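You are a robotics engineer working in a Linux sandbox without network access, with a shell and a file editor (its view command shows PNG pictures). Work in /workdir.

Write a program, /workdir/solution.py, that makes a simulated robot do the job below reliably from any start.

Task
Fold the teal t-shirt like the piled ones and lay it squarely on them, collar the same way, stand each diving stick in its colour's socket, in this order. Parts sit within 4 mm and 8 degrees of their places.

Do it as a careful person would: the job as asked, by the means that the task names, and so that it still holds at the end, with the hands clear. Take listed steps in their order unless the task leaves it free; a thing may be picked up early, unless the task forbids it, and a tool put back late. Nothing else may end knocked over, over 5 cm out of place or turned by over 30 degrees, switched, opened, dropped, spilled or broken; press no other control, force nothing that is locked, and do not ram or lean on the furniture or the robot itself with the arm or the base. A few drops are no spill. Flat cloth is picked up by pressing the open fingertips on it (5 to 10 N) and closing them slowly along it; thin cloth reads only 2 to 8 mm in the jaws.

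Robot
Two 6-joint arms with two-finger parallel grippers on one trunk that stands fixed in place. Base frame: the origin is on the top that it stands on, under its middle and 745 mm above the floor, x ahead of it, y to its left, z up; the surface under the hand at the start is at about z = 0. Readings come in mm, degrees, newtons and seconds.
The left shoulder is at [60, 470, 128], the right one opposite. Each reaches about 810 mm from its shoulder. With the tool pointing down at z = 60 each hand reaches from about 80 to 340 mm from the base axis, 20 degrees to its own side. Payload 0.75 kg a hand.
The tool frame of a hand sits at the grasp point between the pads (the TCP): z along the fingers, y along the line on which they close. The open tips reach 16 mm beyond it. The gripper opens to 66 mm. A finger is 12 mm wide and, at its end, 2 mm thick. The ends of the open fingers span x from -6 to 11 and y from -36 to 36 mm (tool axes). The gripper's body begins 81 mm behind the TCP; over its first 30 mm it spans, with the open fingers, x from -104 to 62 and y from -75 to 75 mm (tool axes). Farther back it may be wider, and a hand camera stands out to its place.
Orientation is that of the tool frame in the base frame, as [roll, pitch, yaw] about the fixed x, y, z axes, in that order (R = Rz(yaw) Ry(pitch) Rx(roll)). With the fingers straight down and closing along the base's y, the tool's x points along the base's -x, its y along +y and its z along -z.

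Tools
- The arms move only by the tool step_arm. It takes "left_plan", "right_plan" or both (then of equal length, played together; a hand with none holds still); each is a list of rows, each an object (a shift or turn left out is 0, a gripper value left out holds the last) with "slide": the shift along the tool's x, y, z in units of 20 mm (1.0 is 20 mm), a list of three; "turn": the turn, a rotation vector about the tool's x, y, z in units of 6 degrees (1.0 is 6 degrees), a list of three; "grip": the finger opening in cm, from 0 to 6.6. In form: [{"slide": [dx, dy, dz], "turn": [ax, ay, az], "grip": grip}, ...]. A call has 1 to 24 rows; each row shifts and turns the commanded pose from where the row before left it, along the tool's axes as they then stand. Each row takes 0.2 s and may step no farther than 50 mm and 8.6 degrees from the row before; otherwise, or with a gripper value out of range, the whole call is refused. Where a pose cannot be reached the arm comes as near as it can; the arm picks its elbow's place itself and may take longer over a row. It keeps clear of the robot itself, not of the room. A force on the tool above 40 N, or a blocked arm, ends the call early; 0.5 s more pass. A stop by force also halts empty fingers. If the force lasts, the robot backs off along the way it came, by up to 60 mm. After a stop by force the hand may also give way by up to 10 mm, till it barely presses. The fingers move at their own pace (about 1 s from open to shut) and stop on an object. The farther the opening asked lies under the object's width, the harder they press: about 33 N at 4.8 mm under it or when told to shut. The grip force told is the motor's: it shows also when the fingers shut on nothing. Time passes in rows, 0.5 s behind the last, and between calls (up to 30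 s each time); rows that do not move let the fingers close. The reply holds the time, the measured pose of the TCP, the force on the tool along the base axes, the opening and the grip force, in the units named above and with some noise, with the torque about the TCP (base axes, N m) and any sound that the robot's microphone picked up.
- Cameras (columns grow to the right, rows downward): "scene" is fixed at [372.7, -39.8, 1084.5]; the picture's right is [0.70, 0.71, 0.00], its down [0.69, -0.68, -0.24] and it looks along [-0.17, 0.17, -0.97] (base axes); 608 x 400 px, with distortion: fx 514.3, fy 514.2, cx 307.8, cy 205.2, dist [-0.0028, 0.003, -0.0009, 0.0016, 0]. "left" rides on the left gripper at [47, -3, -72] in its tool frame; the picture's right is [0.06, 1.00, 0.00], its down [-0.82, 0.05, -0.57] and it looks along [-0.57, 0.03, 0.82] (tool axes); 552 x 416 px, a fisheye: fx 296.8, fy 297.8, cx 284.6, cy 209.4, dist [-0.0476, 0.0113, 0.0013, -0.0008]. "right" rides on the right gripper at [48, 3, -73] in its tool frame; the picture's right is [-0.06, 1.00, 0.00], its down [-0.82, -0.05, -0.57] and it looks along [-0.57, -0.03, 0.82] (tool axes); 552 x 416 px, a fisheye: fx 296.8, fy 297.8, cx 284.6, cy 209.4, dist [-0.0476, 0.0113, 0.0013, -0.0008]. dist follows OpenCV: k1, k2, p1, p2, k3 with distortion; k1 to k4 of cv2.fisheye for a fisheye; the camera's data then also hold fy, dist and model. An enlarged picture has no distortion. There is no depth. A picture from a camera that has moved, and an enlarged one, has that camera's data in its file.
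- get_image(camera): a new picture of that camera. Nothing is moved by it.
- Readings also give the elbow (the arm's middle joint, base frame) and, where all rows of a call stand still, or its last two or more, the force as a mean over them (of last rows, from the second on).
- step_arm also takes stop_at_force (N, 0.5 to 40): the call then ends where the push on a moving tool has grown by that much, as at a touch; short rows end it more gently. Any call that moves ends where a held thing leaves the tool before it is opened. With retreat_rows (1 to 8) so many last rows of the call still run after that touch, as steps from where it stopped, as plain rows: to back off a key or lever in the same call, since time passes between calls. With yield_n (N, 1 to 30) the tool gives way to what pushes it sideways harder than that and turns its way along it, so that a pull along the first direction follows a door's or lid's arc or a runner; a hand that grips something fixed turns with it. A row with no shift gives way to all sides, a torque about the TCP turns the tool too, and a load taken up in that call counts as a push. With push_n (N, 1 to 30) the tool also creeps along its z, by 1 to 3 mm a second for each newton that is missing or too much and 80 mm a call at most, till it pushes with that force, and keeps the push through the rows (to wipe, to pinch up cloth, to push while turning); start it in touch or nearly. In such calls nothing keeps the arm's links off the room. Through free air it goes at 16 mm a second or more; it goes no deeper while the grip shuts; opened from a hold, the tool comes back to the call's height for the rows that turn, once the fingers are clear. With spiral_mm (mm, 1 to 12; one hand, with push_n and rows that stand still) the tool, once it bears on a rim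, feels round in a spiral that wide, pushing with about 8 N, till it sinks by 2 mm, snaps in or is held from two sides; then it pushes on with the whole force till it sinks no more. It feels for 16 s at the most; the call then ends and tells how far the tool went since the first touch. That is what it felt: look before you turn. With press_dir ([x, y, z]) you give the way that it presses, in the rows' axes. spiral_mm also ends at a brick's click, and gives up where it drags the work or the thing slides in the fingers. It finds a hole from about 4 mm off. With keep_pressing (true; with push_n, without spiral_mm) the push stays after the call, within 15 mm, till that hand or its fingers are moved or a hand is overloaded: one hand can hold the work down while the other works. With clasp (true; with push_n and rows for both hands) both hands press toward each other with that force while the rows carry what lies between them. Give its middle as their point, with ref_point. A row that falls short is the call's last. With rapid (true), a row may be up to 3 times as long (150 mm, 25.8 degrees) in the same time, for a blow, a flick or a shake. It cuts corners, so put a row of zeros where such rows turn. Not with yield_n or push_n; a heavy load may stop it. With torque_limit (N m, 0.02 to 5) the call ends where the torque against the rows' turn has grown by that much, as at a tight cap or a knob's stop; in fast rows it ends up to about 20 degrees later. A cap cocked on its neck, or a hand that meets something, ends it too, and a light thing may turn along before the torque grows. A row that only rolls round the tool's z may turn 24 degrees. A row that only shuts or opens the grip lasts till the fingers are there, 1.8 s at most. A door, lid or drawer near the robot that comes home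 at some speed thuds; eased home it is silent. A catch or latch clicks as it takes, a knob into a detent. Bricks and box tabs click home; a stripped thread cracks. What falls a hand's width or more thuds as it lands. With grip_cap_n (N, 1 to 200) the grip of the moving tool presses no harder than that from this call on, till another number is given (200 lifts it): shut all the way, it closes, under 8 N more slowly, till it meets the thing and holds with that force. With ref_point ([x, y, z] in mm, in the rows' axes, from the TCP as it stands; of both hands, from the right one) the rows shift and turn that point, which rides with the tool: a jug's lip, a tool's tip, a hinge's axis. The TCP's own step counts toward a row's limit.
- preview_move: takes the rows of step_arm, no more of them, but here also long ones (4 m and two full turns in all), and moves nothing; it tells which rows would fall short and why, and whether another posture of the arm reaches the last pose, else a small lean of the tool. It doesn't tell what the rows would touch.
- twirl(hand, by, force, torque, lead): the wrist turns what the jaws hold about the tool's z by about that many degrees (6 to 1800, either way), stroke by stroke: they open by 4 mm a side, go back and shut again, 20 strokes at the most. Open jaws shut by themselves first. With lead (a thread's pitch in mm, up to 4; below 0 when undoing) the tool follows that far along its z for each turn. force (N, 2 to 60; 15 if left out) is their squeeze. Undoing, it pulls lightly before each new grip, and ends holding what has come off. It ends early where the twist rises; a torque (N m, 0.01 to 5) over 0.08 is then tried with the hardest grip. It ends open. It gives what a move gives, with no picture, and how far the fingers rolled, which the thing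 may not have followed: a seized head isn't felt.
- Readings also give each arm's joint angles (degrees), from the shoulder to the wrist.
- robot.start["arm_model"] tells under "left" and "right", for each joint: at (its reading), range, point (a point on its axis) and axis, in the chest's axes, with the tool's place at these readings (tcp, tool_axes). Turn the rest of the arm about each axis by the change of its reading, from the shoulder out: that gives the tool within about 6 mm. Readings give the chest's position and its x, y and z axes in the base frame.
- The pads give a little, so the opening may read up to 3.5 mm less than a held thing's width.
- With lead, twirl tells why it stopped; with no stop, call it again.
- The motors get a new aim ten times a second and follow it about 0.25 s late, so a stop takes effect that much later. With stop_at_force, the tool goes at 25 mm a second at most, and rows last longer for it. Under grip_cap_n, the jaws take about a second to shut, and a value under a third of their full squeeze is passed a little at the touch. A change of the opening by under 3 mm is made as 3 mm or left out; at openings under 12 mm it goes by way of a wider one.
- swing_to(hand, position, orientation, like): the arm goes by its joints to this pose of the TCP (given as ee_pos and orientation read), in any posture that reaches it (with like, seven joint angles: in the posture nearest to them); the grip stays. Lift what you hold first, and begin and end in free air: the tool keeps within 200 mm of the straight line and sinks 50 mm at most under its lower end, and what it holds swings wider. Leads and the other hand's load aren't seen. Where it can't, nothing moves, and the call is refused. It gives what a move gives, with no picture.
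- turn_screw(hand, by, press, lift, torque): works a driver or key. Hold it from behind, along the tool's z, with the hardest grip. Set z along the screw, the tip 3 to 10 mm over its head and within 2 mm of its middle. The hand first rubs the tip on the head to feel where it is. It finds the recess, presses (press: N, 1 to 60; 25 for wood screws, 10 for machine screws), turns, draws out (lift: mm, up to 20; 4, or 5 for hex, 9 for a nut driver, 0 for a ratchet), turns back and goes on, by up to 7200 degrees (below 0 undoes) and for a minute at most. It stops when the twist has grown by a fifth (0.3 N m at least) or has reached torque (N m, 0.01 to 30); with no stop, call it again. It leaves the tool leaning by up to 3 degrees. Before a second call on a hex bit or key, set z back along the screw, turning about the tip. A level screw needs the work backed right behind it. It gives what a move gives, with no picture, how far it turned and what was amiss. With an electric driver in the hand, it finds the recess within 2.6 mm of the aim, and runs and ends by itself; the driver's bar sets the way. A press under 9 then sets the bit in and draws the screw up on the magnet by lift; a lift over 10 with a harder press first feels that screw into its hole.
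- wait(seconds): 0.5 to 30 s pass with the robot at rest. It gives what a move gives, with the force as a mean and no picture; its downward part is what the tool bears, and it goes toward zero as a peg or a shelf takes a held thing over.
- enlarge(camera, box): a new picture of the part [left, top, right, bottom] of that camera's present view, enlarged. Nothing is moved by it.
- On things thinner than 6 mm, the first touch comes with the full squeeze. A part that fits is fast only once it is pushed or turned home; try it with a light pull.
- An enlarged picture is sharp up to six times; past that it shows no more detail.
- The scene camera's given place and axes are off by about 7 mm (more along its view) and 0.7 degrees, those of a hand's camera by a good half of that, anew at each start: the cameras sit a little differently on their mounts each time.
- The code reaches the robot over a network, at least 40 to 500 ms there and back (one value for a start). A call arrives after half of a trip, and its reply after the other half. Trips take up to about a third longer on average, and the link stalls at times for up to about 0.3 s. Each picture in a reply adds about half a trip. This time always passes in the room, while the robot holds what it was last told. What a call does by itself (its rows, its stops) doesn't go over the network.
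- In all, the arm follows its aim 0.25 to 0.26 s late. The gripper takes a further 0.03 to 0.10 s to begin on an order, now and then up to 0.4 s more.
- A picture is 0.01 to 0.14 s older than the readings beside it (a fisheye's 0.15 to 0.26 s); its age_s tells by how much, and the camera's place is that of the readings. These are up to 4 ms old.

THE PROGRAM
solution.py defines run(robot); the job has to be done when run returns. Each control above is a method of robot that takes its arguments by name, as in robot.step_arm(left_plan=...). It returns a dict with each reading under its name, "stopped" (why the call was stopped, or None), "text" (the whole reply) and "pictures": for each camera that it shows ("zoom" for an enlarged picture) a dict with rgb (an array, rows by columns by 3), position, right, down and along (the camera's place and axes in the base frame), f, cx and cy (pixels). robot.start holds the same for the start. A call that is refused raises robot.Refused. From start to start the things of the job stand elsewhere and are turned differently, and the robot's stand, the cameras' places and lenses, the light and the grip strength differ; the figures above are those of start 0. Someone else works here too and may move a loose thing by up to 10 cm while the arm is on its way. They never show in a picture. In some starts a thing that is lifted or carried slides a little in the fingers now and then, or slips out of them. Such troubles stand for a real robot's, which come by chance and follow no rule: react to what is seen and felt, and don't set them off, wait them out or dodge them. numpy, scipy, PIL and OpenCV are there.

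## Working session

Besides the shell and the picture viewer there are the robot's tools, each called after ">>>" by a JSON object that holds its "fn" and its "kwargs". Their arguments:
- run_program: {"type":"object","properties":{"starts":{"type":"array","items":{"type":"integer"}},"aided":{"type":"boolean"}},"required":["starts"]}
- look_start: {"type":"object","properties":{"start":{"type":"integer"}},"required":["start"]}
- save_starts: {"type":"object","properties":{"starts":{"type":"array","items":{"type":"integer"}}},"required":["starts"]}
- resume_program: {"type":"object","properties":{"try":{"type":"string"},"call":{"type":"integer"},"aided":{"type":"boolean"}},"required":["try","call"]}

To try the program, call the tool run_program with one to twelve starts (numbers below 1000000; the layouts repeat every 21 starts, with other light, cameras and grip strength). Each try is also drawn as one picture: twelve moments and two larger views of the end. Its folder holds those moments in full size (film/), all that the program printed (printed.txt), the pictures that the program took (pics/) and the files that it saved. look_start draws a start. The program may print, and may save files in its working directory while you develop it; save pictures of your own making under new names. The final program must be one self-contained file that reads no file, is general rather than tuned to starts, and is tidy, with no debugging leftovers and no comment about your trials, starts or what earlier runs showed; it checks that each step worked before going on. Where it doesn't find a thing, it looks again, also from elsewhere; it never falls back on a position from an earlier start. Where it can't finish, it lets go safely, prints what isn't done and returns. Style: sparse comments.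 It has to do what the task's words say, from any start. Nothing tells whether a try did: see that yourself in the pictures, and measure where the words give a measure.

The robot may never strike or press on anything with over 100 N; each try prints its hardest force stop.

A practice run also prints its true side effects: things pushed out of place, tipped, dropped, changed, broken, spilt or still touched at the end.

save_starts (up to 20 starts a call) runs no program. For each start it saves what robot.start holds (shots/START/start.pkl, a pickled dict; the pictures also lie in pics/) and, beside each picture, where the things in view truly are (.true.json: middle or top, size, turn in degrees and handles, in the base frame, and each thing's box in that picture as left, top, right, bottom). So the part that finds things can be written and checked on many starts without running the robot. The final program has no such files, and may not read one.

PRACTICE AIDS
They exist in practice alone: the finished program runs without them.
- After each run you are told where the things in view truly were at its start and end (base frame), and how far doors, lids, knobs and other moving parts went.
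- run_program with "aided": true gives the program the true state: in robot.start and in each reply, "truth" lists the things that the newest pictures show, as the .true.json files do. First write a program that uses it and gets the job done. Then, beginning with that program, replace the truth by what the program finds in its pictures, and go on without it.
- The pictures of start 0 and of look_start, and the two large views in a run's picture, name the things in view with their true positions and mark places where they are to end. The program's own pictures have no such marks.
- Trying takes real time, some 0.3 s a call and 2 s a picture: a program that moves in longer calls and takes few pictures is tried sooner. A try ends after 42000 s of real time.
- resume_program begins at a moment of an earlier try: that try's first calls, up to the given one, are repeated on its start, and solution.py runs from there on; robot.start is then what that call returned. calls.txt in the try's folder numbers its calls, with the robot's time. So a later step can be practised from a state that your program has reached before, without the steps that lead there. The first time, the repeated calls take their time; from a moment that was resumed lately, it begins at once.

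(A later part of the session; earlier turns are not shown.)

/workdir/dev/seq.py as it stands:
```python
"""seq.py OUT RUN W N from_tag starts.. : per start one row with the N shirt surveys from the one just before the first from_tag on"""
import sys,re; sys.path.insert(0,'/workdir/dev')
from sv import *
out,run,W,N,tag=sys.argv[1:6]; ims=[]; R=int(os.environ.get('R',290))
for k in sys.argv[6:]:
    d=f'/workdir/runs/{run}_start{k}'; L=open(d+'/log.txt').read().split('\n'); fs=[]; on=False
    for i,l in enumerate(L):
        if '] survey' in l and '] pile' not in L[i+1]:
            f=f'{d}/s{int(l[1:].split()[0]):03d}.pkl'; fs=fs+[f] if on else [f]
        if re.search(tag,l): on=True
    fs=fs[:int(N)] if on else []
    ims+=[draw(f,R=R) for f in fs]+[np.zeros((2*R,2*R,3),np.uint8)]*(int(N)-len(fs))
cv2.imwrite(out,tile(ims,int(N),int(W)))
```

View /tmp/s1.png

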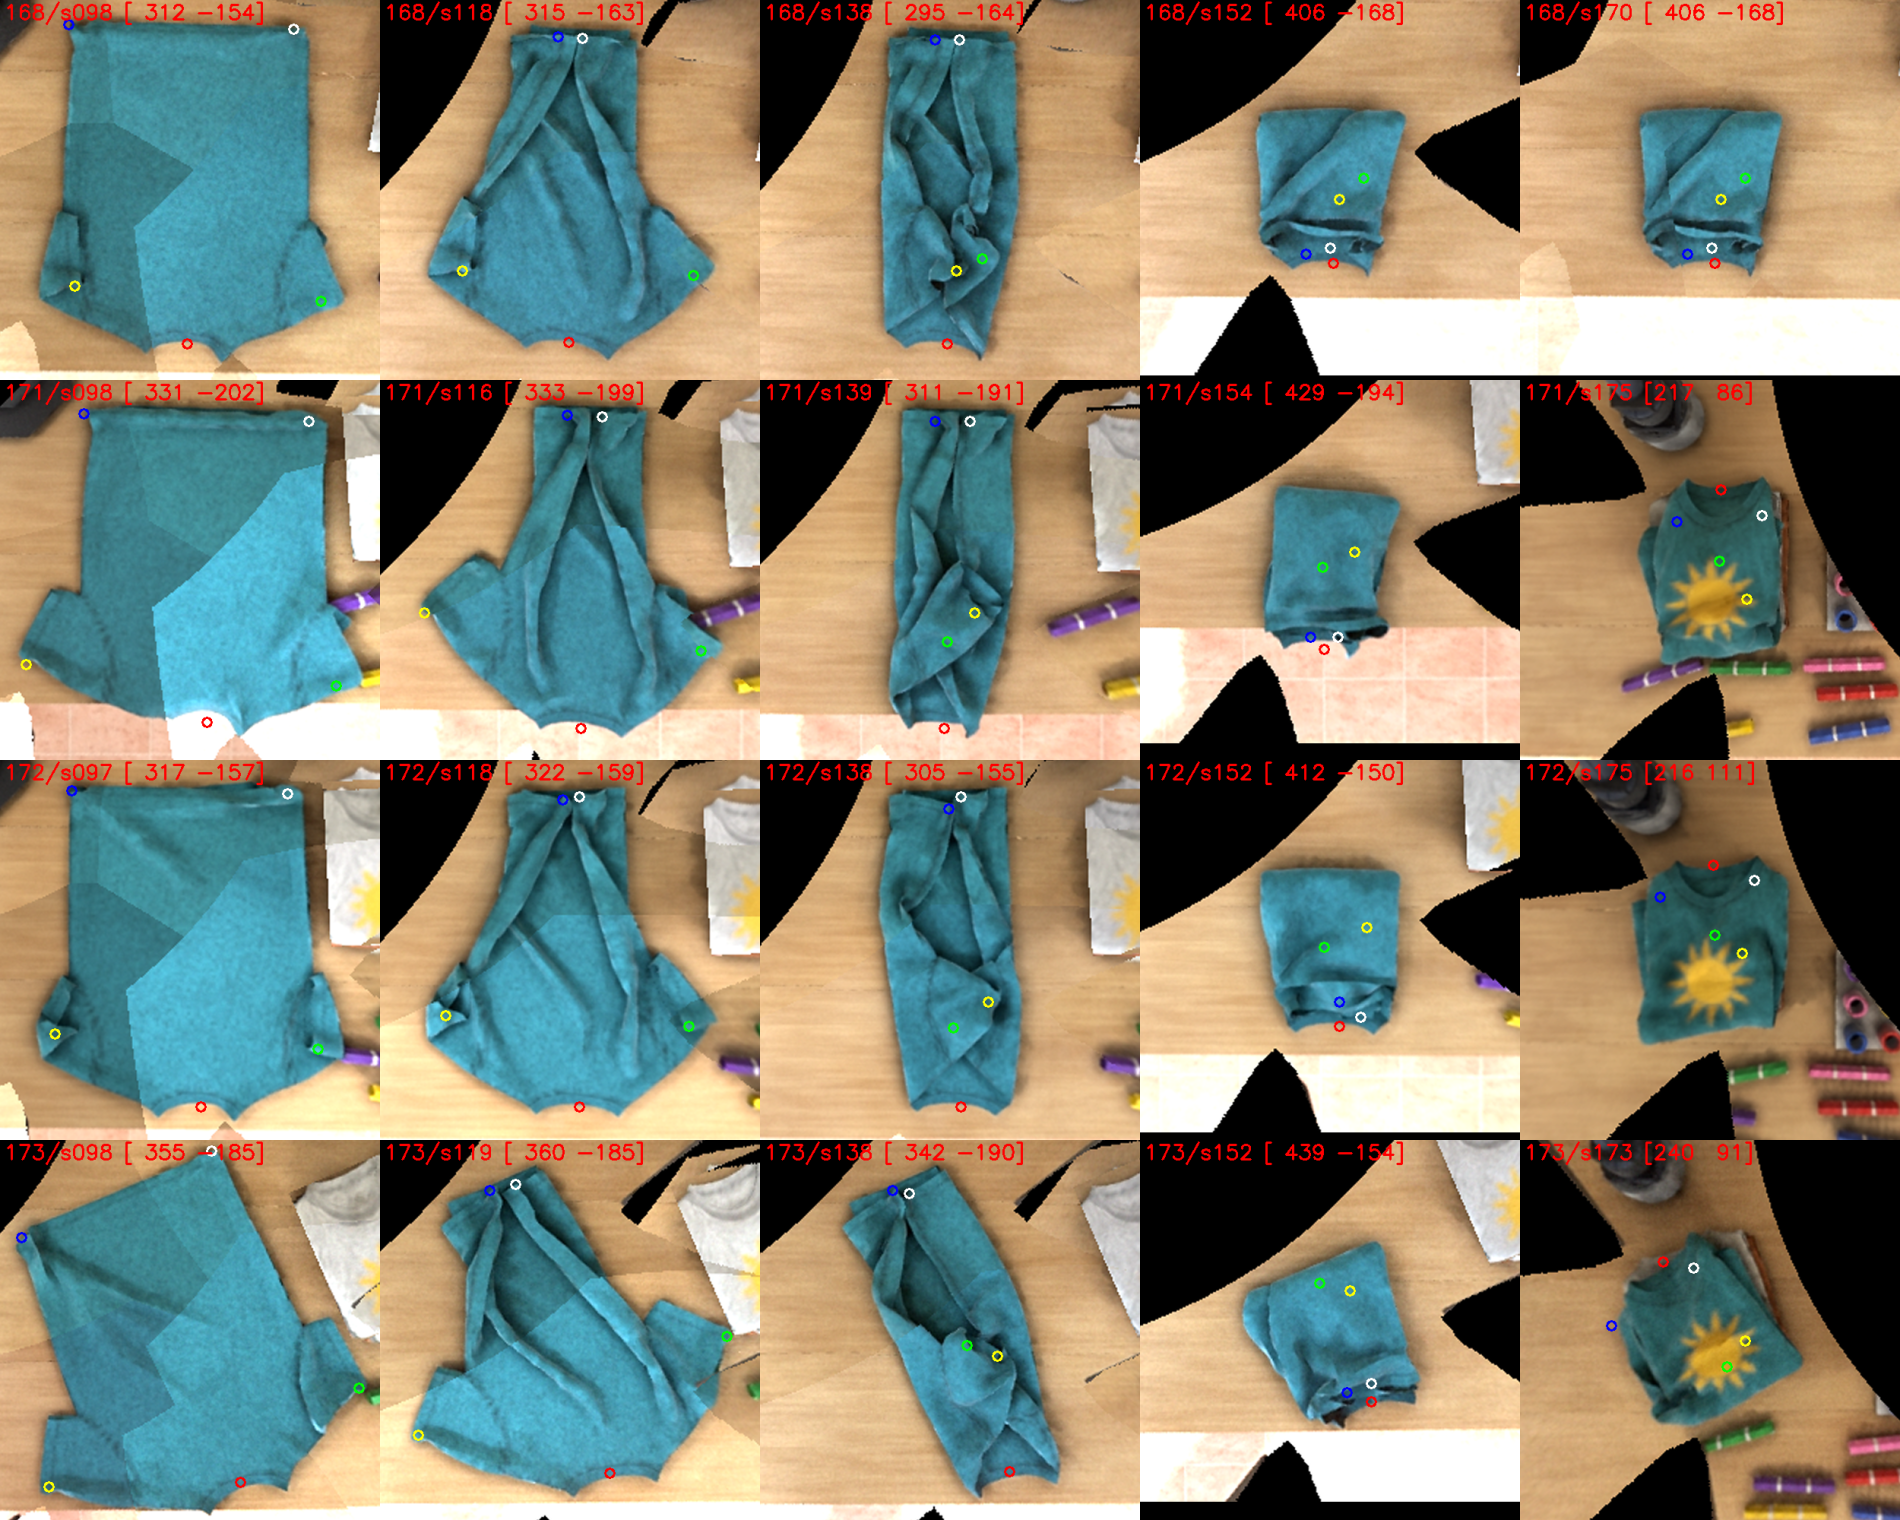

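View /tmp/s2.png

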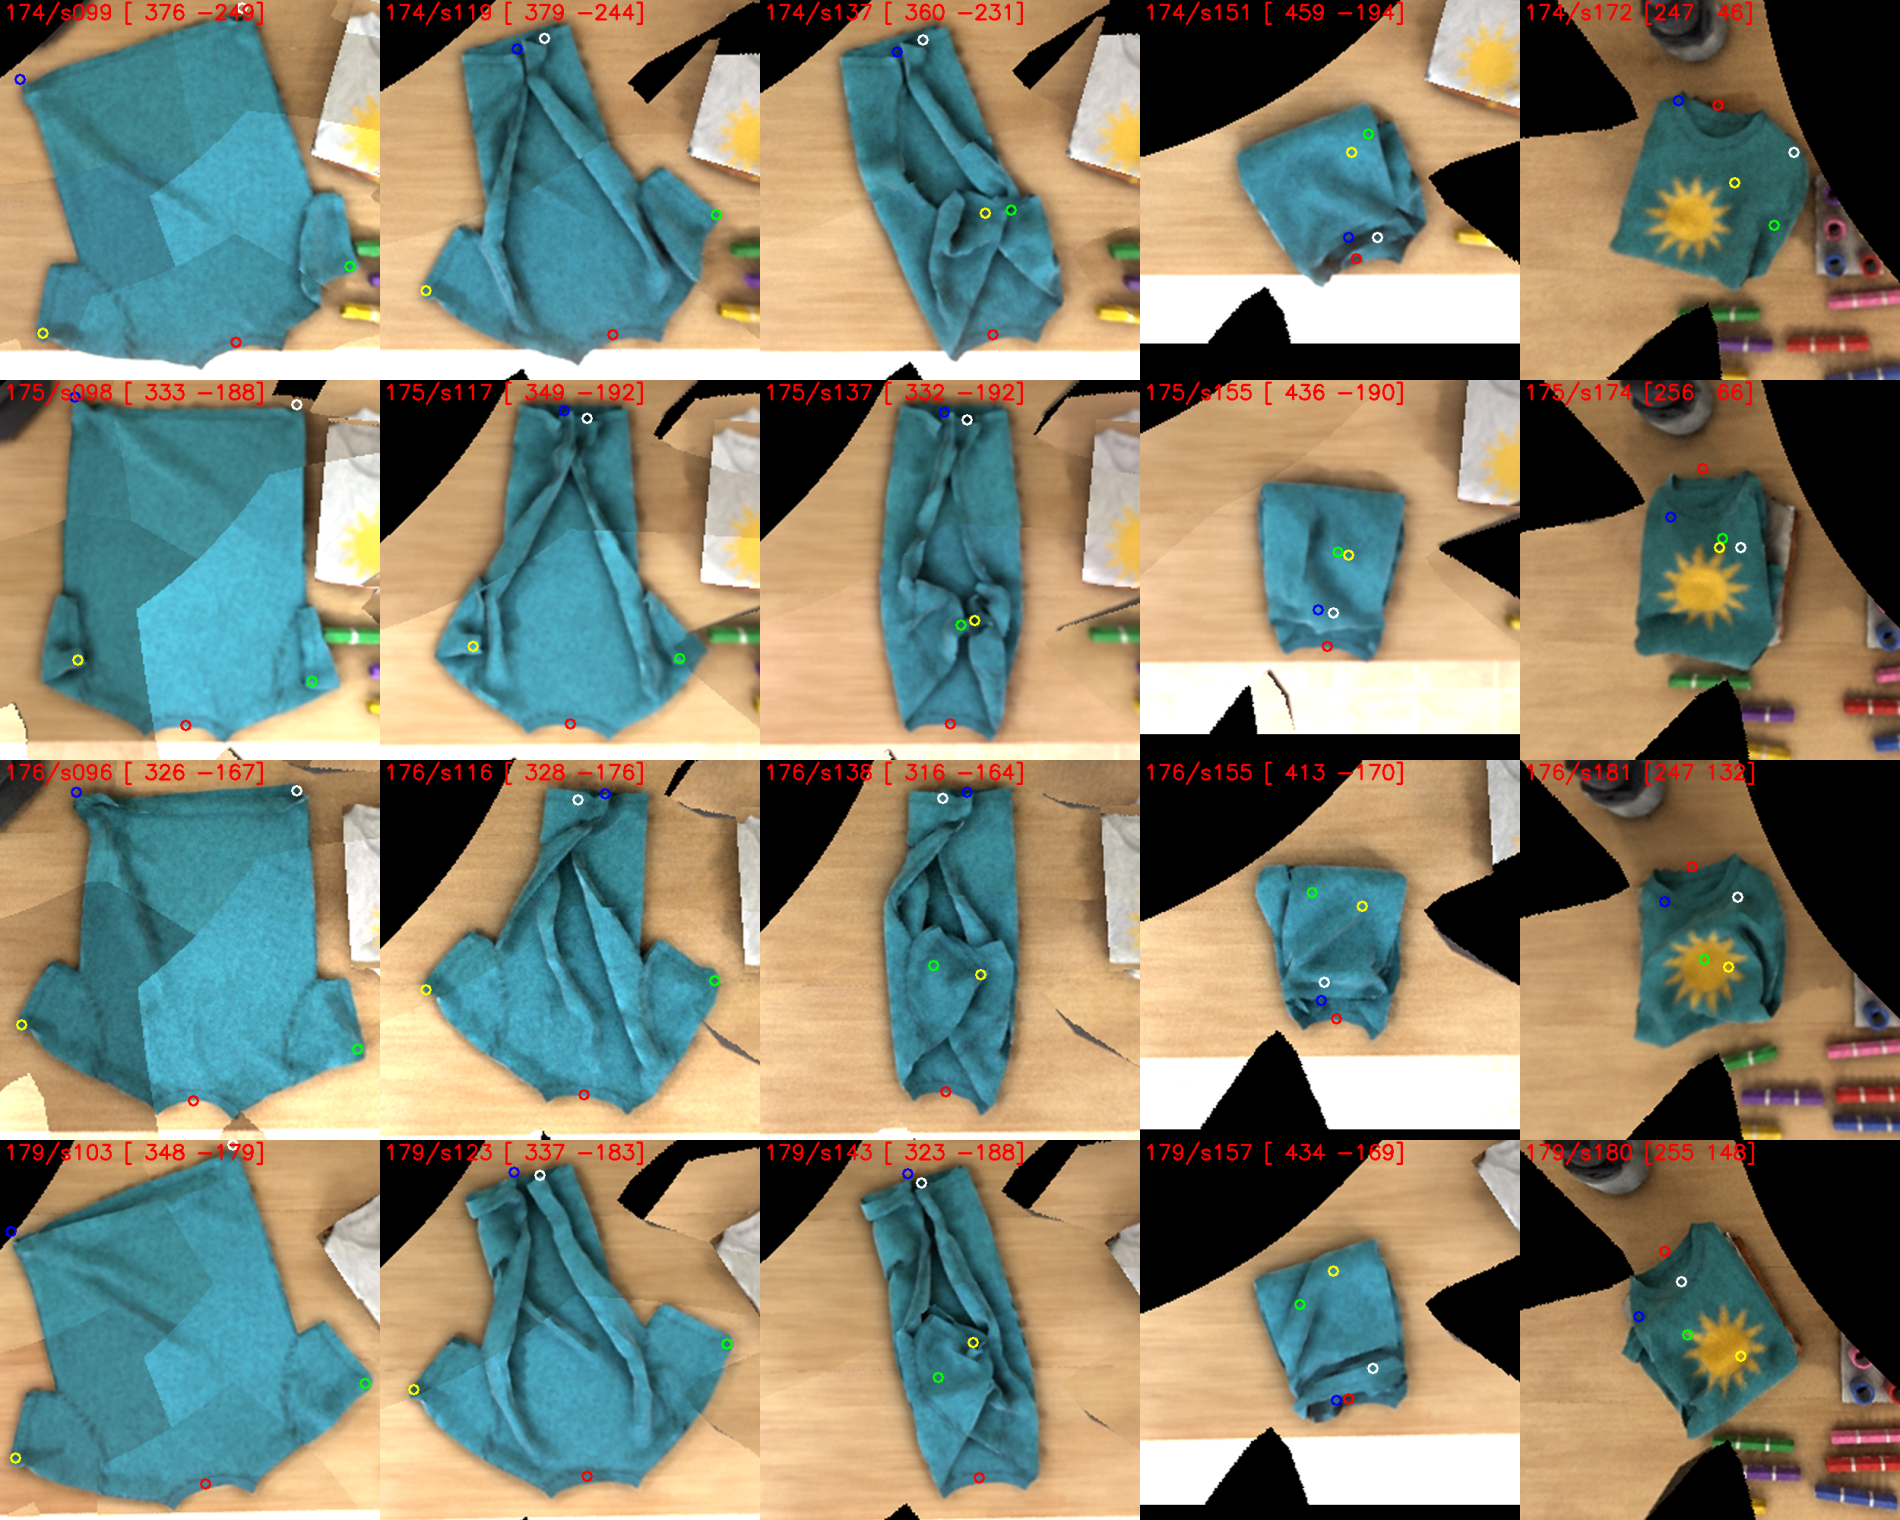

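View /tmp/s3.png

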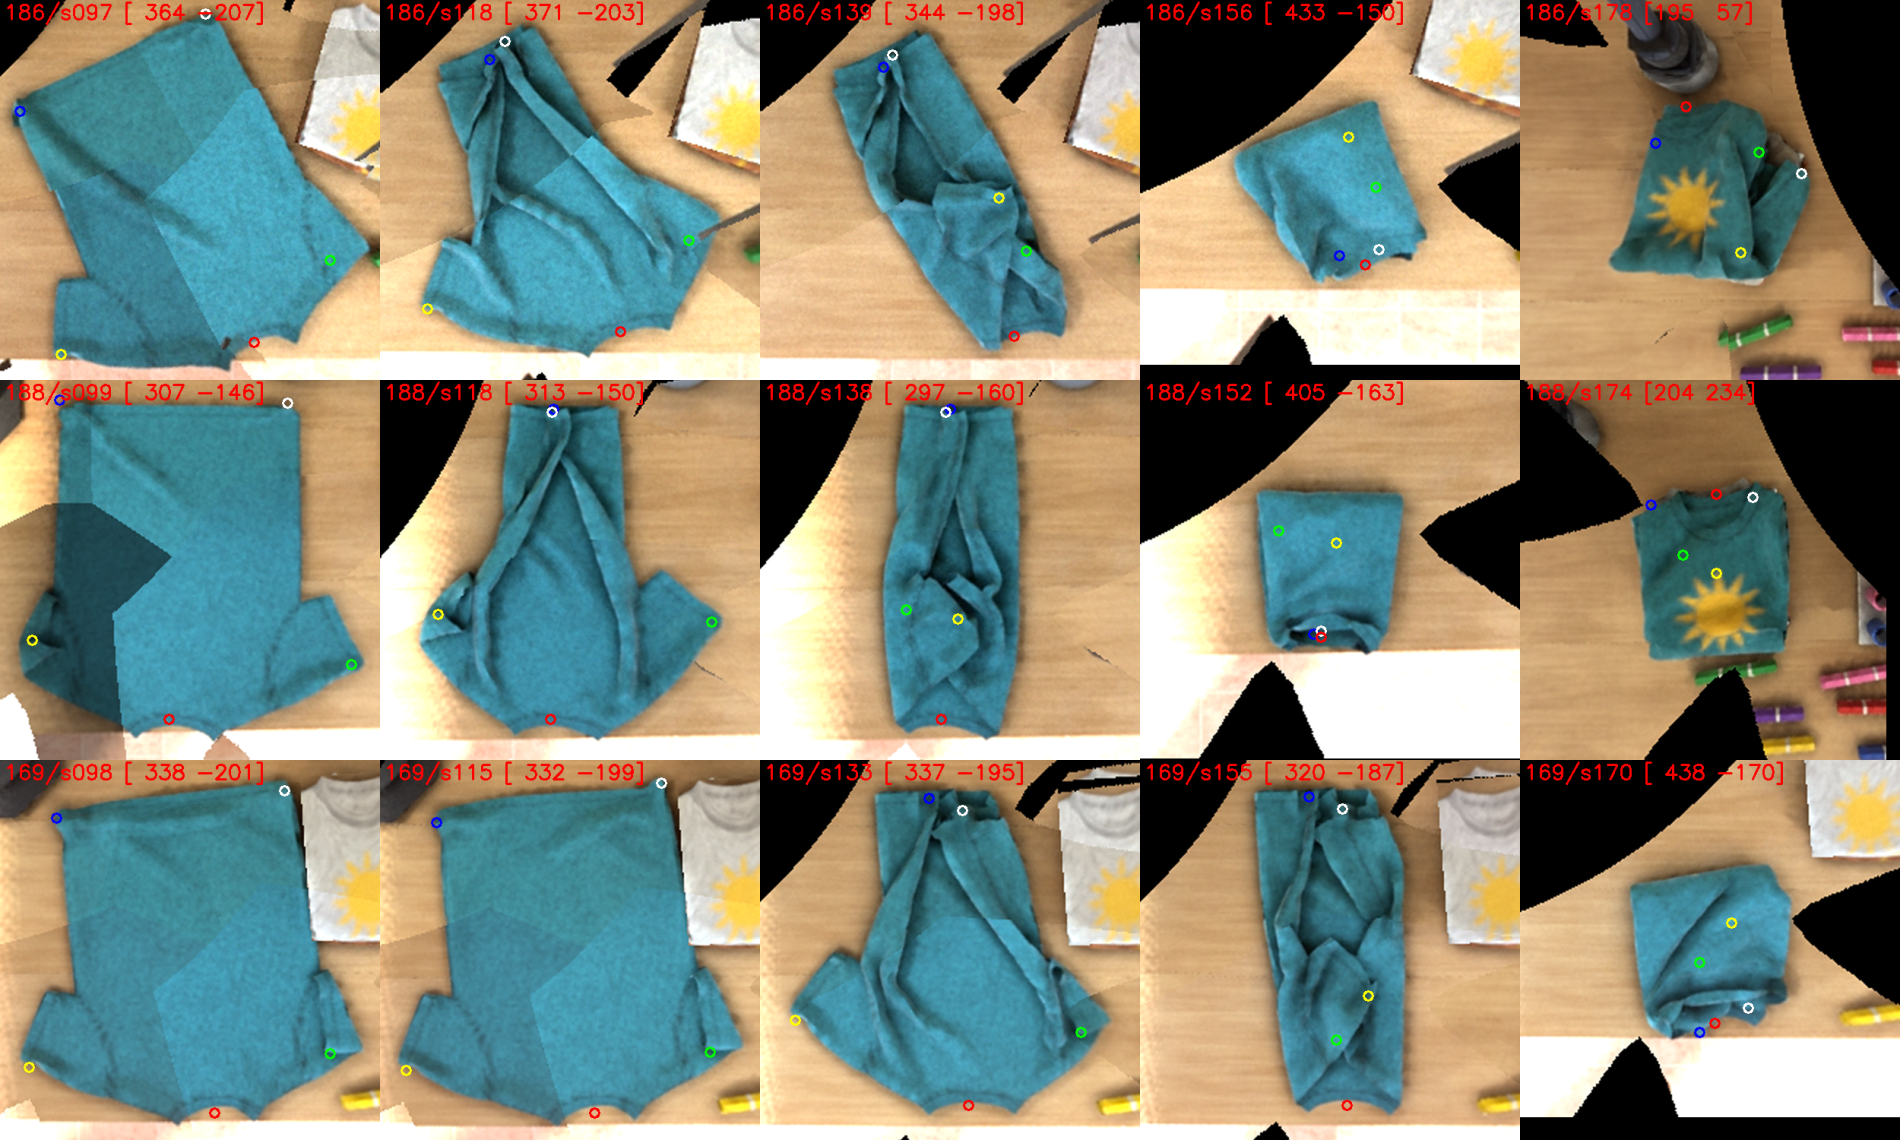

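```bash
cd /workdir/dev; R=300 python seq.py /tmp/s4.png 022 380 5 '  body' 182; grep -nE "lane|body|FOLD|HALF|follow|sides|plan|goal|carried|UPSET|NEARER|TRUE" ../runs/022_start182/log.txt | tail -24 | cut -c1-260; echo; sed -n '/TRANSFER/,/UPSET/p' ../runs/022_start169/log.txt | head -24 | cut -c1-220; echo;  sed -n '/TRANSFER/,/UPSET/p' ../runs/022_start168/log.txt | grep -vE "plan" | head -40 | cut -c1-200
```

```text
90:[139 t=289.2 r=3700]   follow [429.1, -5.3] 0.4 2.6324618
91:[139 t=289.2 r=3700]   sides [(54, -51), (55, -61), (54, -71), (87, -79), (92, -84), (89, -85), (84, -85), (74, -79), (67, -66)] s 2.2 426.6
92:[139 t=289.2 r=3700] HALF [27.3, 21.6] [45.3, -28.4] to [371.7, 377.4] shift -4.7
93:[139 t=289.2 r=3700]   plan left cost 51.9 far 611 dips [50, 50, 50, 50, 50, 50, 50, 50, 44, 44, 41, 41] trail -16
94:[139 t=289.2 r=3700]   plan right cost 19.5 far 269 dips [55, 55, 55, 55, 55, 55, 55, 55, 55, 55, 55, 50] trail 25
102:[148 t=309.2 r=4335] carried l:[153, -134, 18] F[4, -17, -5] w2.2 g22.8 r:[137, -215, 18] F[3, 4, -2] w4.2 g23.4 
103:[149 t=311.7 r=4560]    goal [479.7, -149.4, 24.0] [483.7, -223.2, 24.0] off [1.2, 1.7, 12.6] [-1.9, -0.0, 2.6]
107:[166 t=347.4 r=4810] plan pink [-35, -25, -13, -7, 19, 17, 15, 12]
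110:[178 t=366.9 r=4865] plan pink [-34, -27, -12, -7, 3, 0, -2, -4]
119:[192 t=389.9 r=4941]   low off [0.4, 0.2, 6.5] TRUE [-1.0, -1.0] 3.0 tilt 1 cam [0.9, 0.5]
124:[200 t=406.8 r=5001] plan yellow [7, 7, 7, 7]
133:[213 t=427.5 r=5063]   low off [0.2, -0.2, 7.1] TRUE [2.0, -1.0] 7.0 tilt 1 cam [0.8, 0.5]
137:[220 t=442.1 r=5112] plan green [-26, -25, -18, -8]
146:[234 t=464.8 r=5182]   low off [-0.8, 0.4, 6.4] TRUE [0.0, 4.0] 10.0 tilt 1 cam [0.1, 1.0]
150:[241 t=480.4 r=5238] plan purple [3, 13, -3, -4]
168:[258 t=504.6 r=5317] plan purple [3, 14, -3, -4]
169:[266 t=522.2 r=5370] plan purple [2, 13, -2, -4]
187:[281 t=544.8 r=5442] plan purple [2, 13, -2, -4]
188:[289 t=562.5 r=5493] plan purple [2, 14, -3, -4]
202:[304 t=585.4 r=5568]   low off [-0.2, -0.2, 7.7] TRUE [-2.0, 1.0] 9.0 tilt 0 cam [-1.0, -0.0]
206:[311 t=601.3 r=5618] plan red [9, 10, 8, 8, 19, 17, 15, 12]
215:[325 t=625.0 r=5683]   low off [-0.5, 0.7, 6.4] TRUE [0.0, 0.0] 7.0 tilt 0 cam [0.8, 0.6]
219:[332 t=639.0 r=5719] plan blue [9, 1, -1, -3, 9, 1, -1, -3]
228:[344 t=661.9 r=5775]   low off [0.5, -0.0, 7.5] TRUE [1.0, 1.0] 9.0 tilt 0 cam [0.0, 1.0]

[174 t=317.0 r=4572] TRANSFER size 213.2 207.2 angle -2.6 bias [0.0, 0.0]
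[174 t=317.0 r=4573]   plan left cost 34.0 far 648 dips [60, 62, 50, 50, 37, 37, 50, 62, 70, 70, 70, 70, 70, 62, 62, 62, 62, 62, 62, 49] trail 39
[174 t=317.0 r=4573]   plan right cost 25.9 far 387 dips [42, 62, 70, 70, 70, 70, 70, 70, 70, 70, 62, 62, 50, 50, 62, 68, 68, 68, 68, 49] trail 37
[174 t=317.0 r=4574]   plan left cost 32.9 far 648 dips [60, 62, 50, 50, 37, 37, 50, 62, 70, 70, 62, 62, 62, 62, 62, 62, 62, 62, 62, 49] trail 39
[174 t=317.0 r=4574]   plan right cost 25.1 far 387 dips [42, 62, 70, 70, 70, 70, 70, 70, 70, 70, 62, 62, 50, 62, 62, 68, 68, 68, 68, 49] trail 37
[174 t=317.0 r=4575]   plan left cost 32.8 far 648 dips [60, 62, 50, 50, 37, 37, 50, 62, 70, 70, 62, 62, 62, 62, 62, 62, 62, 62, 62, 49] trail 39
[174 t=317.0 r=4576]   plan right cost 25.1 far 387 dips [42, 62, 70, 70, 70, 70, 70, 70, 70, 70, 62, 62, 50, 62, 62, 68, 68, 68, 68, 49] trail 37
[174 t=317.0 r=4576]   grips [-194.1, -181.6] [63.1, -65.4] free [188.1, 175.6] costs [59.9, 83.0, 108.0]
[174 t=317.0 r=4576]   plan left cost 34.0 far 648 dips [60, 62, 50, 50, 37, 37, 50, 62, 70, 70, 70, 70, 70, 62, 62, 62, 62, 62, 62, 49] trail 39
[174 t=317.0 r=4577]   plan right cost 25.9 far 387 dips [42, 62, 70, 70, 70, 70, 70, 70, 70, 70, 62, 62, 50, 50, 62, 68, 68, 68, 68, 49] trail 37
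[176 t=325.0 r=4601]   hover right edge off 2.0 shift [0.0, 0.0]
[178 t=328.5 r=4613]   hover left edge off 2.0 shift [0.5, -5.5]
[179 t=329.8 r=4617] astray l:[336, -100, 56] F[0, -1, 4] w50.5 g0.2 r:[347, -271, 92] F[-4, -3, 1] w49.8 g0.0 
[181 t=332.2 r=4626] UPSET the fingers did not take the cloth
[192 t=351.4 r=4674] TRANSFER size 211.1 198.4 angle -1.5 bias [0.0, 0.0]
[192 t=351.4 r=4675]   plan left cost 34.9 far 652 dips [52, 62, 50, 37, 37, 37, 40, 55, 70, 70, 62, 62, 50, 62, 62, 62, 62, 62, 62, 49] trail 39
[192 t=351.4 r=4675]   plan right cost 25.6 far 387 dips [42, 62, 70, 70, 70, 70, 70, 70, 70, 70, 70, 62, 50, 50, 62, 62, 62, 68, 68, 49] trail 38
[192 t=351.4 r=4676]   plan left cost 33.0 far 652 dips [52, 62, 50, 37, 37, 37, 40, 55, 70, 70, 62, 62, 62, 62, 62, 62, 62, 62, 62, 49] trail 39
[192 t=351.4 r=4677]   plan right cost 24.8 far 387 dips [42, 62, 70, 70, 70, 70, 70, 70, 70, 70, 70, 62, 50, 62, 62, 62, 62, 68, 68, 49] trail 38
[192 t=351.4 r=4677]   plan left cost 33.0 far 652 dips [52, 62, 50, 37, 37, 37, 40, 55, 70, 70, 62, 62, 62, 62, 62, 62, 62, 62, 62, 49] trail 39
[192 t=351.4 r=4678]   plan right cost 22.8 far 387 dips [42, 62, 70, 70, 70, 70, 70, 70, 70, 70, 70, 62, 62, 62, 62, 62, 62, 68, 68, 49] trail 38
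[192 t=351.4 r=4678]   grips [-191.1, -181.0] [61.3, -62.4] free [185.1, 175.0] costs [60.5, 82.8, 105.7]
[192 t=351.4 r=4679]   plan left cost 34.9 far 652 dips [52, 62, 50, 37, 37, 37, 40, 55, 70, 70, 62, 62, 50, 62, 62, 62, 62, 62, 62, 49] trail 39
[192 t=351.4 r=4679]   plan right cost 25.6 far 387 dips [42, 62, 70, 70, 70, 70, 70, 70, 70, 70, 70, 62, 50, 50, 62, 62, 62, 68, 68, 49] trail 38

[156 t=279.9 r=4266] TRANSFER size 213.1 191.9 angle 0.5 bias [0.0, 0.0]
[156 t=279.9 r=4271]   grips [-188.0, -188.5] [60.3, -58.1] free [182.0, 182.5] costs [72.4, 90.6, 115.4]
[158 t=289.9 r=4303]   hover right edge off 2.0 shift [0.0, 0.0]
[160 t=294.1 r=4318]   hover left edge off 2.0 shift [0.9, -3.2]
[161 t=295.8 r=4323] astray l:[316, -97, 58] F[1, -2, 4] w49.6 g0.1 r:[318, -233, 75] F[0, 1, 5] w50.0 g0.1 
[163 t=298.1 r=4331] UPSET the fingers did not take the cloth
[174 t=314.9 r=4398] TRANSFER size 213.3 184.1 angle 1.8 bias [0.0, 0.0]
[174 t=314.9 r=4401]   grips [-186.1, -189.9] [58.7, -60.2] free [180.1, 183.9] costs [67.6, 90.3, 113.5]
[176 t=321.4 r=4425]   hover right edge off 2.0 shift [0.5, -2.0]
[178 t=325.6 r=4441]   hover left edge off -2.0 shift [1.1, -1.9]
[179 t=327.1 r=4475]    want left [337.1, -108.9, 17.1] at [340.0, -107.3, 16.9]
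[180 t=329.6 r=4697] shut l:[339, -115, 7] F[-5, 9, 10] w8.4 g28.0 
[180 t=329.6 r=4697]    want right [334.5, -228.0, 16.5] at [333.6, -227.3, 17.3]
[181 t=332.1 r=4806] shut r:[340, -223, 4] F[0, -1, 10] w6.8 g22.4 
[183 t=340.9 r=5140] carried l:[54, 274, 210] F[1, -5, 5] w8.0 g26.1 r:[34, 158, 200] F[2, 12, 4] w6.4 g21.7 
[184 t=341.8 r=5170]    goal [51.9, 274.3, 207.1] [27.7, 157.8, 210.9] off [2.4, 0.0, 2.4] [3.0, 1.1, -13.0]
[185 t=344.9 r=5299] carried l:[261, 227, 64] F[-7, 4, 0] w8.0 g25.9 r:[241, 116, 79] F[-9, -22, -3] w6.4 g21.0 
[186 t=345.8 r=5344]    goal [268.2, 229.3, 66.0] [247.7, 112.1, 66.0] off [-0.0, -0.8, -0.3] [-1.5, 1.0, 2.1]
[191 t=361.6 r=5545] survey left 1 area 40444 cut 0
[192 t=363.4 r=5549] RESULT size [245.2, 196.4] overhang far,left,near,right [12.4, -4.6, 3.0, 12.8] angle 0.5 collar [-13.1, 24.0] 3.2277226 face True
[192 t=363.4 r=5549]    TRUE {'name': 'teal t-shirt', 'centre': [196.0, 183.0, 54.0], 'corners': [[119.0, 59.0, 2.0], [254.0, 66.0, 49.0], [310.0, 249.0, 68.0], [67.0, 280.0, 44.0]], 'top_z': 81.0, 'o
[194 t=366.5 r=5558] oblique
[194 t=366.5 r=5558] oblique
[197 t=373.2 r=5573] END [('teal t-shirt', [196.0, 183.0, 54.0], None), ('red diving stick', [469.0, 410.0, 8.0], 90), ('yellow diving stick', [521.0, 219.0, 8.0], 90), ('green diving stick', [369.0, 
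```

View /tmp/s4.png

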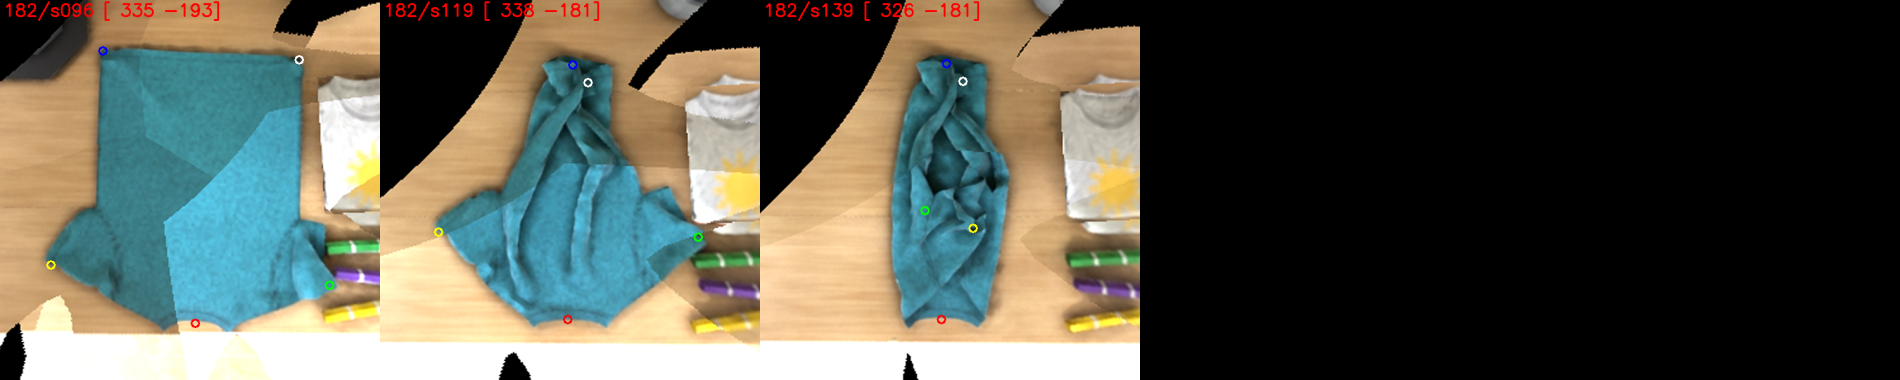

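```bash
cd /workdir/dev; sed -n '58,106p' ../runs/022_start182/log.txt | grep -vE "plan|hover|want" | cut -c1-200; ls ../runs/022_start182/film; sed -n '146,156p' ../runs/022_start182/calls.txt | cut -c1-260; ls ../runs/022_start182/pics | sed -n '1,400p' | awk -F_ '$1>=140 && $1<=156' | grep png | tr '\n' ' '
```

```text
[106 t=220.4 r=2336] carried r:[154, -190, 15] F[4, 8, -2] w2.0 g23.0 
[106 t=220.4 r=2336]    goal [155.1, -186.5, 16.0] off [-0.9, -3.6, -0.7]
[108 t=224.1 r=2406] FOLD -1 at 11.4 -149.0 line -70.1 free 65.9 to -4.2
[112 t=234.2 r=2476] shut r:[138, -314, 3] F[4, 4, 11] w5.6 g4.2 
[113 t=237.0 r=2637] carried r:[154, -195, 16] F[-2, -10, 2] w2.6 g23.3 
[113 t=237.0 r=2637]    goal [155.0, -189.6, 16.0] off [-0.9, -5.5, 0.1]
[119 t=246.0 r=2787] survey right 2 area 92448 cut 0
[119 t=246.0 r=2787]    TRUE [[120, -181, 13], [147, -156, 16], [391, 18, 14], [383, -391, 11]] [522.0, -188.0, 9.0] {'top_z': 45.0, 'lies_open': 0.62}
[119 t=246.0 r=2787]   follow [406.8, 8.4] 0.6 3.279471
[119 t=246.0 r=2787]   sides [(65, -37), (64, -57), (73, -66), (108, -87), (176, -165), (215, -204), (185, -164), (132, -120), (74, -59)] s -19.1 403.9
[119 t=246.0 r=2787]   sleeves [199.8, 226.6]
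[119 t=246.0 r=2787] FOLD 1 at 289.2 198.7 line 80.0 free 105.7 to -25.7
[123 t=256.2 r=2901] shut r:[403, 7, 1] F[1, 2, 7] w2.0 g23.1 
[124 t=259.7 r=3059] carried r:[377, -210, 15] F[12, 6, -4] w1.9 g22.2 
[124 t=259.7 r=3059]    goal [379.7, -208.0, 20.0] off [-2.4, -2.1, -5.3]
[126 t=263.6 r=3193] FOLD -1 at 262.5 -191.6 line -74.0 free 104.6 to 54.6
[130 t=273.7 r=3374] shut r:[367, -374, 3] F[6, 4, 10] w2.2 g5.7 
[131 t=275.5 r=3442] shut anew r:[367, -374, 3] F[4, 3, 12] w1.5 g23.4 
[132 t=279.0 r=3555] carried r:[366, -133, 15] F[-9, -13, 0] w1.2 g22.8 
[133 t=280.1 r=3596]    goal [369.8, -127.4, 20.0] off [1.3, -0.6, -0.3]
[134 t=281.4 r=3637]    nudged right [372.8, -68.0, 160.0] [372.8, -68.0, 160.0] 8.0
[139 t=289.2 r=3700] survey right 2 area 60960 cut 0
[139 t=289.2 r=3700]    TRUE [[121, -182, 14], [149, -156, 15], [352, -215, 13], [379, -139, 18]] [525.0, -190.0, 2.0] {'top_z': 49.0, 'lies_open': 0.41}
[139 t=289.2 r=3700]   follow [429.1, -5.3] 0.4 2.6324618
[139 t=289.2 r=3700]   sides [(54, -51), (55, -61), (54, -71), (87, -79), (92, -84), (89, -85), (84, -85), (74, -79), (67, -66)] s 2.2 426.6
[139 t=289.2 r=3700] HALF [27.3, 21.6] [45.3, -28.4] to [371.7, 377.4] shift -4.7
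[145 t=303.2 r=3911] shut l:[140, -145, 9] F[1, 3, 9] w4.8 g4.2 
[146 t=305.0 r=4029] shut anew l:[140, -146, 9] F[1, 5, 11] w2.2 g22.7 
[147 t=307.8 r=4244] shut r:[129, -208, 5] F[-2, -3, 8] w4.6 g23.3 
[148 t=309.2 r=4335] carried l:[153, -134, 18] F[4, -17, -5] w2.2 g22.8 r:[137, -215, 18] F[3, 4, -2] w4.2 g23.4 
[149 t=311.7 r=4560]    goal [479.7, -149.4, 24.0] [483.7, -223.2, 24.0] off [1.2, 1.7, 12.6] [-1.9, -0.0, 2.6]
[150 t=313.1 r=4678]    nudged left [511.8, -138.3, 47.6] [511.8, -138.3, 47.6] 12.0
[150 t=313.1 r=4678]    nudged right [546.8, -259.7, 160.0] [546.8, -259.7, 160.0] 8.0
[162 t=338.2 r=4788] TROUBLE the teal t-shirt was not found
00_0s.png
01_28s.png
02_73s.png
03_101s.png
04_131s.png
05_168s.png
06_222s.png
07_284s.png
08_353s.png
09_437s.png
10_570s.png
11_683s.png
146 305.0 s step_arm
147 307.8 s step_arm
148 309.2 s step_arm
149 311.7 s step_arm
150 313.1 s step_arm
151 315.2 s step_arm
152 318.6 s step_arm
153 322.7 s step_arm
154 323.0 s get_image
155 325.4 s step_arm
156 325.7 s get_image
144_right.png 146_right.png 149_right.png 
```

```bash
cd /workdir/dev; grep -n "def step" -A42 src/a_core.py | head -150; grep -n "def move" -A62 src/a_core.py; sed -n '96,106p' ../runs/022_start182/log.txt | cut -c1-300; grep -n "148" ../runs/022_start182/printed.txt | head
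```

```text
399:    def step(self, plans, **options):
400-        """Play rows; tells whether they ran to their end."""
401-        for i in range(0, len(next(iter(plans.values()))), 24):
402-            self.last = self.robot.step_arm(**{h + "_plan": rows[i:i + 24] for h, rows in plans.items()}, **options)
403-            self.calls += 1  #D
404-            self.truth.update({t['name']: t for t in self.last.get('truth', [])})  #D
405-            if self.last["stopped"]:
406-                self.state('STOP', plans)  #D
407-                return False
408-        return True
409-
410-    def move(self, left=None, right=None, stride=47, rest=0, **options):
411-        """Take each hand through its waypoints (place, frame[, opening]); both keep in step."""
412-        ways = {h: w if isinstance(w, list) else [w] for h, w in (("left", left), ("right", right)) if w is not None}
413-        if not ways:
414-            return True
415-        for hand in ways:
416-            self.unlock(hand)
417-        start, tracks, openings, share = {h: self.read_pose(h) for h in ways}, {}, {}, np.linspace(0, 1, 25)[1:]
418-        for hand, points in ways.items():
419-            arm, q, track = self.arms[hand], self.joints(hand), [start[hand]]
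420-            for point in points:
421-                end, goal = arm.nearest(point[:2], q)
422-                if norm(end[0] - point[0]) + norm(turn_between(end[1], point[1])) > 5: self.log('   nudged', hand, point[0], end[0], norm(turn_between(end[1], point[1])))  #D
423-                path, q = arm.route(q, track[-1], arm.shifted(end, goal, -arm.error[:6]))
424-                track += [along_path(track[-1:] + path, t) for t in share]
425-            tracks[hand], openings[hand] = track, [point[2:] for point in points]
426-        cost = np.max([[max(norm(a[0] - b[0]) / stride, norm(turn_between(a[1], b[1])) / 8.0, 1e-5)
427-                        for a, b in zip(track, track[1:])] for track in tracks.values()], 0)
428-        spent = np.r_[0, np.cumsum(cost)]
429-        times = np.interp(np.linspace(0, spent[-1], int(spent[-1]) + 2)[1:], spent, np.linspace(0, 1, len(spent)))
430-        plans = {}
431-        for hand, track in tracks.items():
432-            poses = [start[hand]] + [along_path(track, t) for t in times]
433-            plans[hand] = [row(a[1].T @ (b[0] - a[0]), turn_between(a[1], b[1]),
434-                               *openings[hand][int(t * len(openings[hand]) - 1e-6)])
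435-                           for a, b, t in zip(poses, poses[1:], times)] + [row()] * rest
436-        return self.step(plans, **options)
437-
438-    def unlock(self, hand):
439-        """An elbow that has snapped straight only comes free in a move by the joints."""
440-        arm, q = self.arms[hand], self.joints(hand)
441-        if q[2] < arm.BEND - 3:
410:    def move(self, left=None, right=None, stride=47, rest=0, **options):
411-        """Take each hand through its waypoints (place, frame[, opening]); both keep in step."""
412-        ways = {h: w if isinstance(w, list) else [w] for h, w in (("left", left), ("right", right)) if w is not None}
413-        if not ways:
414-            return True
415-        for hand in ways:
416-            self.unlock(hand)
417-        start, tracks, openings, share = {h: self.read_pose(h) for h in ways}, {}, {}, np.linspace(0, 1, 25)[1:]
418-        for hand, points in ways.items():
419-            arm, q, track = self.arms[hand], self.joints(hand), [start[hand]]
420-            for point in points:
421-                end, goal = arm.nearest(point[:2], q)
422-                if norm(end[0] - point[0]) + norm(turn_between(end[1], point[1])) > 5: self.log('   nudged', hand, point[0], end[0], norm(turn_between(end[1], point[1])))  #D
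423-                path, q = arm.route(q, track[-1], arm.shifted(end, goal, -arm.error[:6]))
424-                track += [along_path(track[-1:] + path, t) for t in share]
425-            tracks[hand], openings[hand] = track, [point[2:] for point in points]
426-        cost = np.max([[max(norm(a[0] - b[0]) / stride, norm(turn_between(a[1], b[1])) / 8.0, 1e-5)
427-                        for a, b in zip(track, track[1:])] for track in tracks.values()], 0)
428-        spent = np.r_[0, np.cumsum(cost)]
429-        times = np.interp(np.linspace(0, spent[-1], int(spent[-1]) + 2)[1:], spent, np.linspace(0, 1, len(spent)))
430-        plans = {}
431-        for hand, track in tracks.items():
432-            poses = [start[hand]] + [along_path(track, t) for t in times]
433-            plans[hand] = [row(a[1].T @ (b[0] - a[0]), turn_between(a[1], b[1]),
434-                               *openings[hand][int(t * len(openings[hand]) - 1e-6)])
435-                           for a, b, t in zip(poses, poses[1:], times)] + [row()] * rest
436-        return self.step(plans, **options)
437-
438-    def unlock(self, hand):
439-        """An elbow that has snapped straight only comes free in a move by the joints."""
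440-        arm, q = self.arms[hand], self.joints(hand)
441-        if q[2] < arm.BEND - 3:
442-            self.log('UNLOCK', hand, q)  #D
443-            q[1:3] = q[1] - 35, 55
444-            place, frame = arm.forward(q)
445-            self.last = self.robot.swing_to(hand=hand, position=place.tolist(), like=np.insert(q, 2, 0).tolist(),
446-                                            orientation=Rotation.from_matrix(frame).as_euler("xyz", True).tolist())
447-
448-    def settle(self, tolerance, tries, **goals):
449-        """Make up for the joints' sag and friction."""
450-        for _ in range(tries):
451-            off = {h: goal[:2] for h, goal in goals.items() if norm(self.pose(h)[0] - goal[0]) > tolerance}
452-            if not off or not self.move(**off):
453-                break
454-
455-    def grip(self, hands, opening, rows=3):
456-        return self.step({h: [row(opening=opening)] * rows for h in hands})
457-
458-    def look(self, hand):
459-        r = self.robot.get_image(camera=hand)  #D
460-        self.calls += 1  #D
461-        self.truth.update({t['name']: t for t in r.get('truth', [])})  #D
462-        picture = r["pictures"][hand]  #D
463-        picture = self.robot.get_image(camera=hand)["pictures"][hand]  #F
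464-        view = View(picture, self.arms[hand], self.joints(hand), self.read_pose(hand), self.width(hand))
465-        self.gain[hand] = view.balance(self.gain[hand])
466-        pickle.dump((picture, hand, self.joints(hand), self.read_pose(hand), self.arms[hand].error, self.gain[hand], self.truth, self.width(hand)), open(f'v{self.calls:03d}.pkl', 'wb'))  #D
467-        return view
468-
469-
470-def row(slide=(0, 0, 0.02), turn=(0, 0, 0), opening=None):
471-    step = {"slide": [float(x) / 20 for x in slide], "turn": [float(x) / 6 for x in turn]}
472-    return step if opening is None else {**step, "grip": float(opening) / 10}
[143 t=298.7 r=3735]   hover left edge off -2.8 shift [-1.1, -3.1]
[144 t=300.6 r=3760]    want left [134.4, -139.6, 7.8] at [134.3, -140.2, 10.0]
[145 t=303.2 r=3911] shut l:[140, -145, 9] F[1, 3, 9] w4.8 g4.2 
[146 t=305.0 r=4029] shut anew l:[140, -146, 9] F[1, 5, 11] w2.2 g22.7 
[146 t=305.0 r=4029]    want right [126.0, -210.0, 7.2] at [126.6, -208.7, 10.0]
[147 t=307.8 r=4244] shut r:[129, -208, 5] F[-2, -3, 8] w4.6 g23.3 
[148 t=309.2 r=4335] carried l:[153, -134, 18] F[4, -17, -5] w2.2 g22.8 r:[137, -215, 18] F[3, 4, -2] w4.2 g23.4 
[149 t=311.7 r=4560]    goal [479.7, -149.4, 24.0] [483.7, -223.2, 24.0] off [1.2, 1.7, 12.6] [-1.9, -0.0, 2.6]
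[150 t=313.1 r=4678]    nudged left [511.8, -138.3, 47.6] [511.8, -138.3, 47.6] 12.0
[150 t=313.1 r=4678]    nudged right [546.8, -259.7, 160.0] [546.8, -259.7, 160.0] 8.0
[162 t=338.2 r=4788] TROUBLE the teal t-shirt was not found
```

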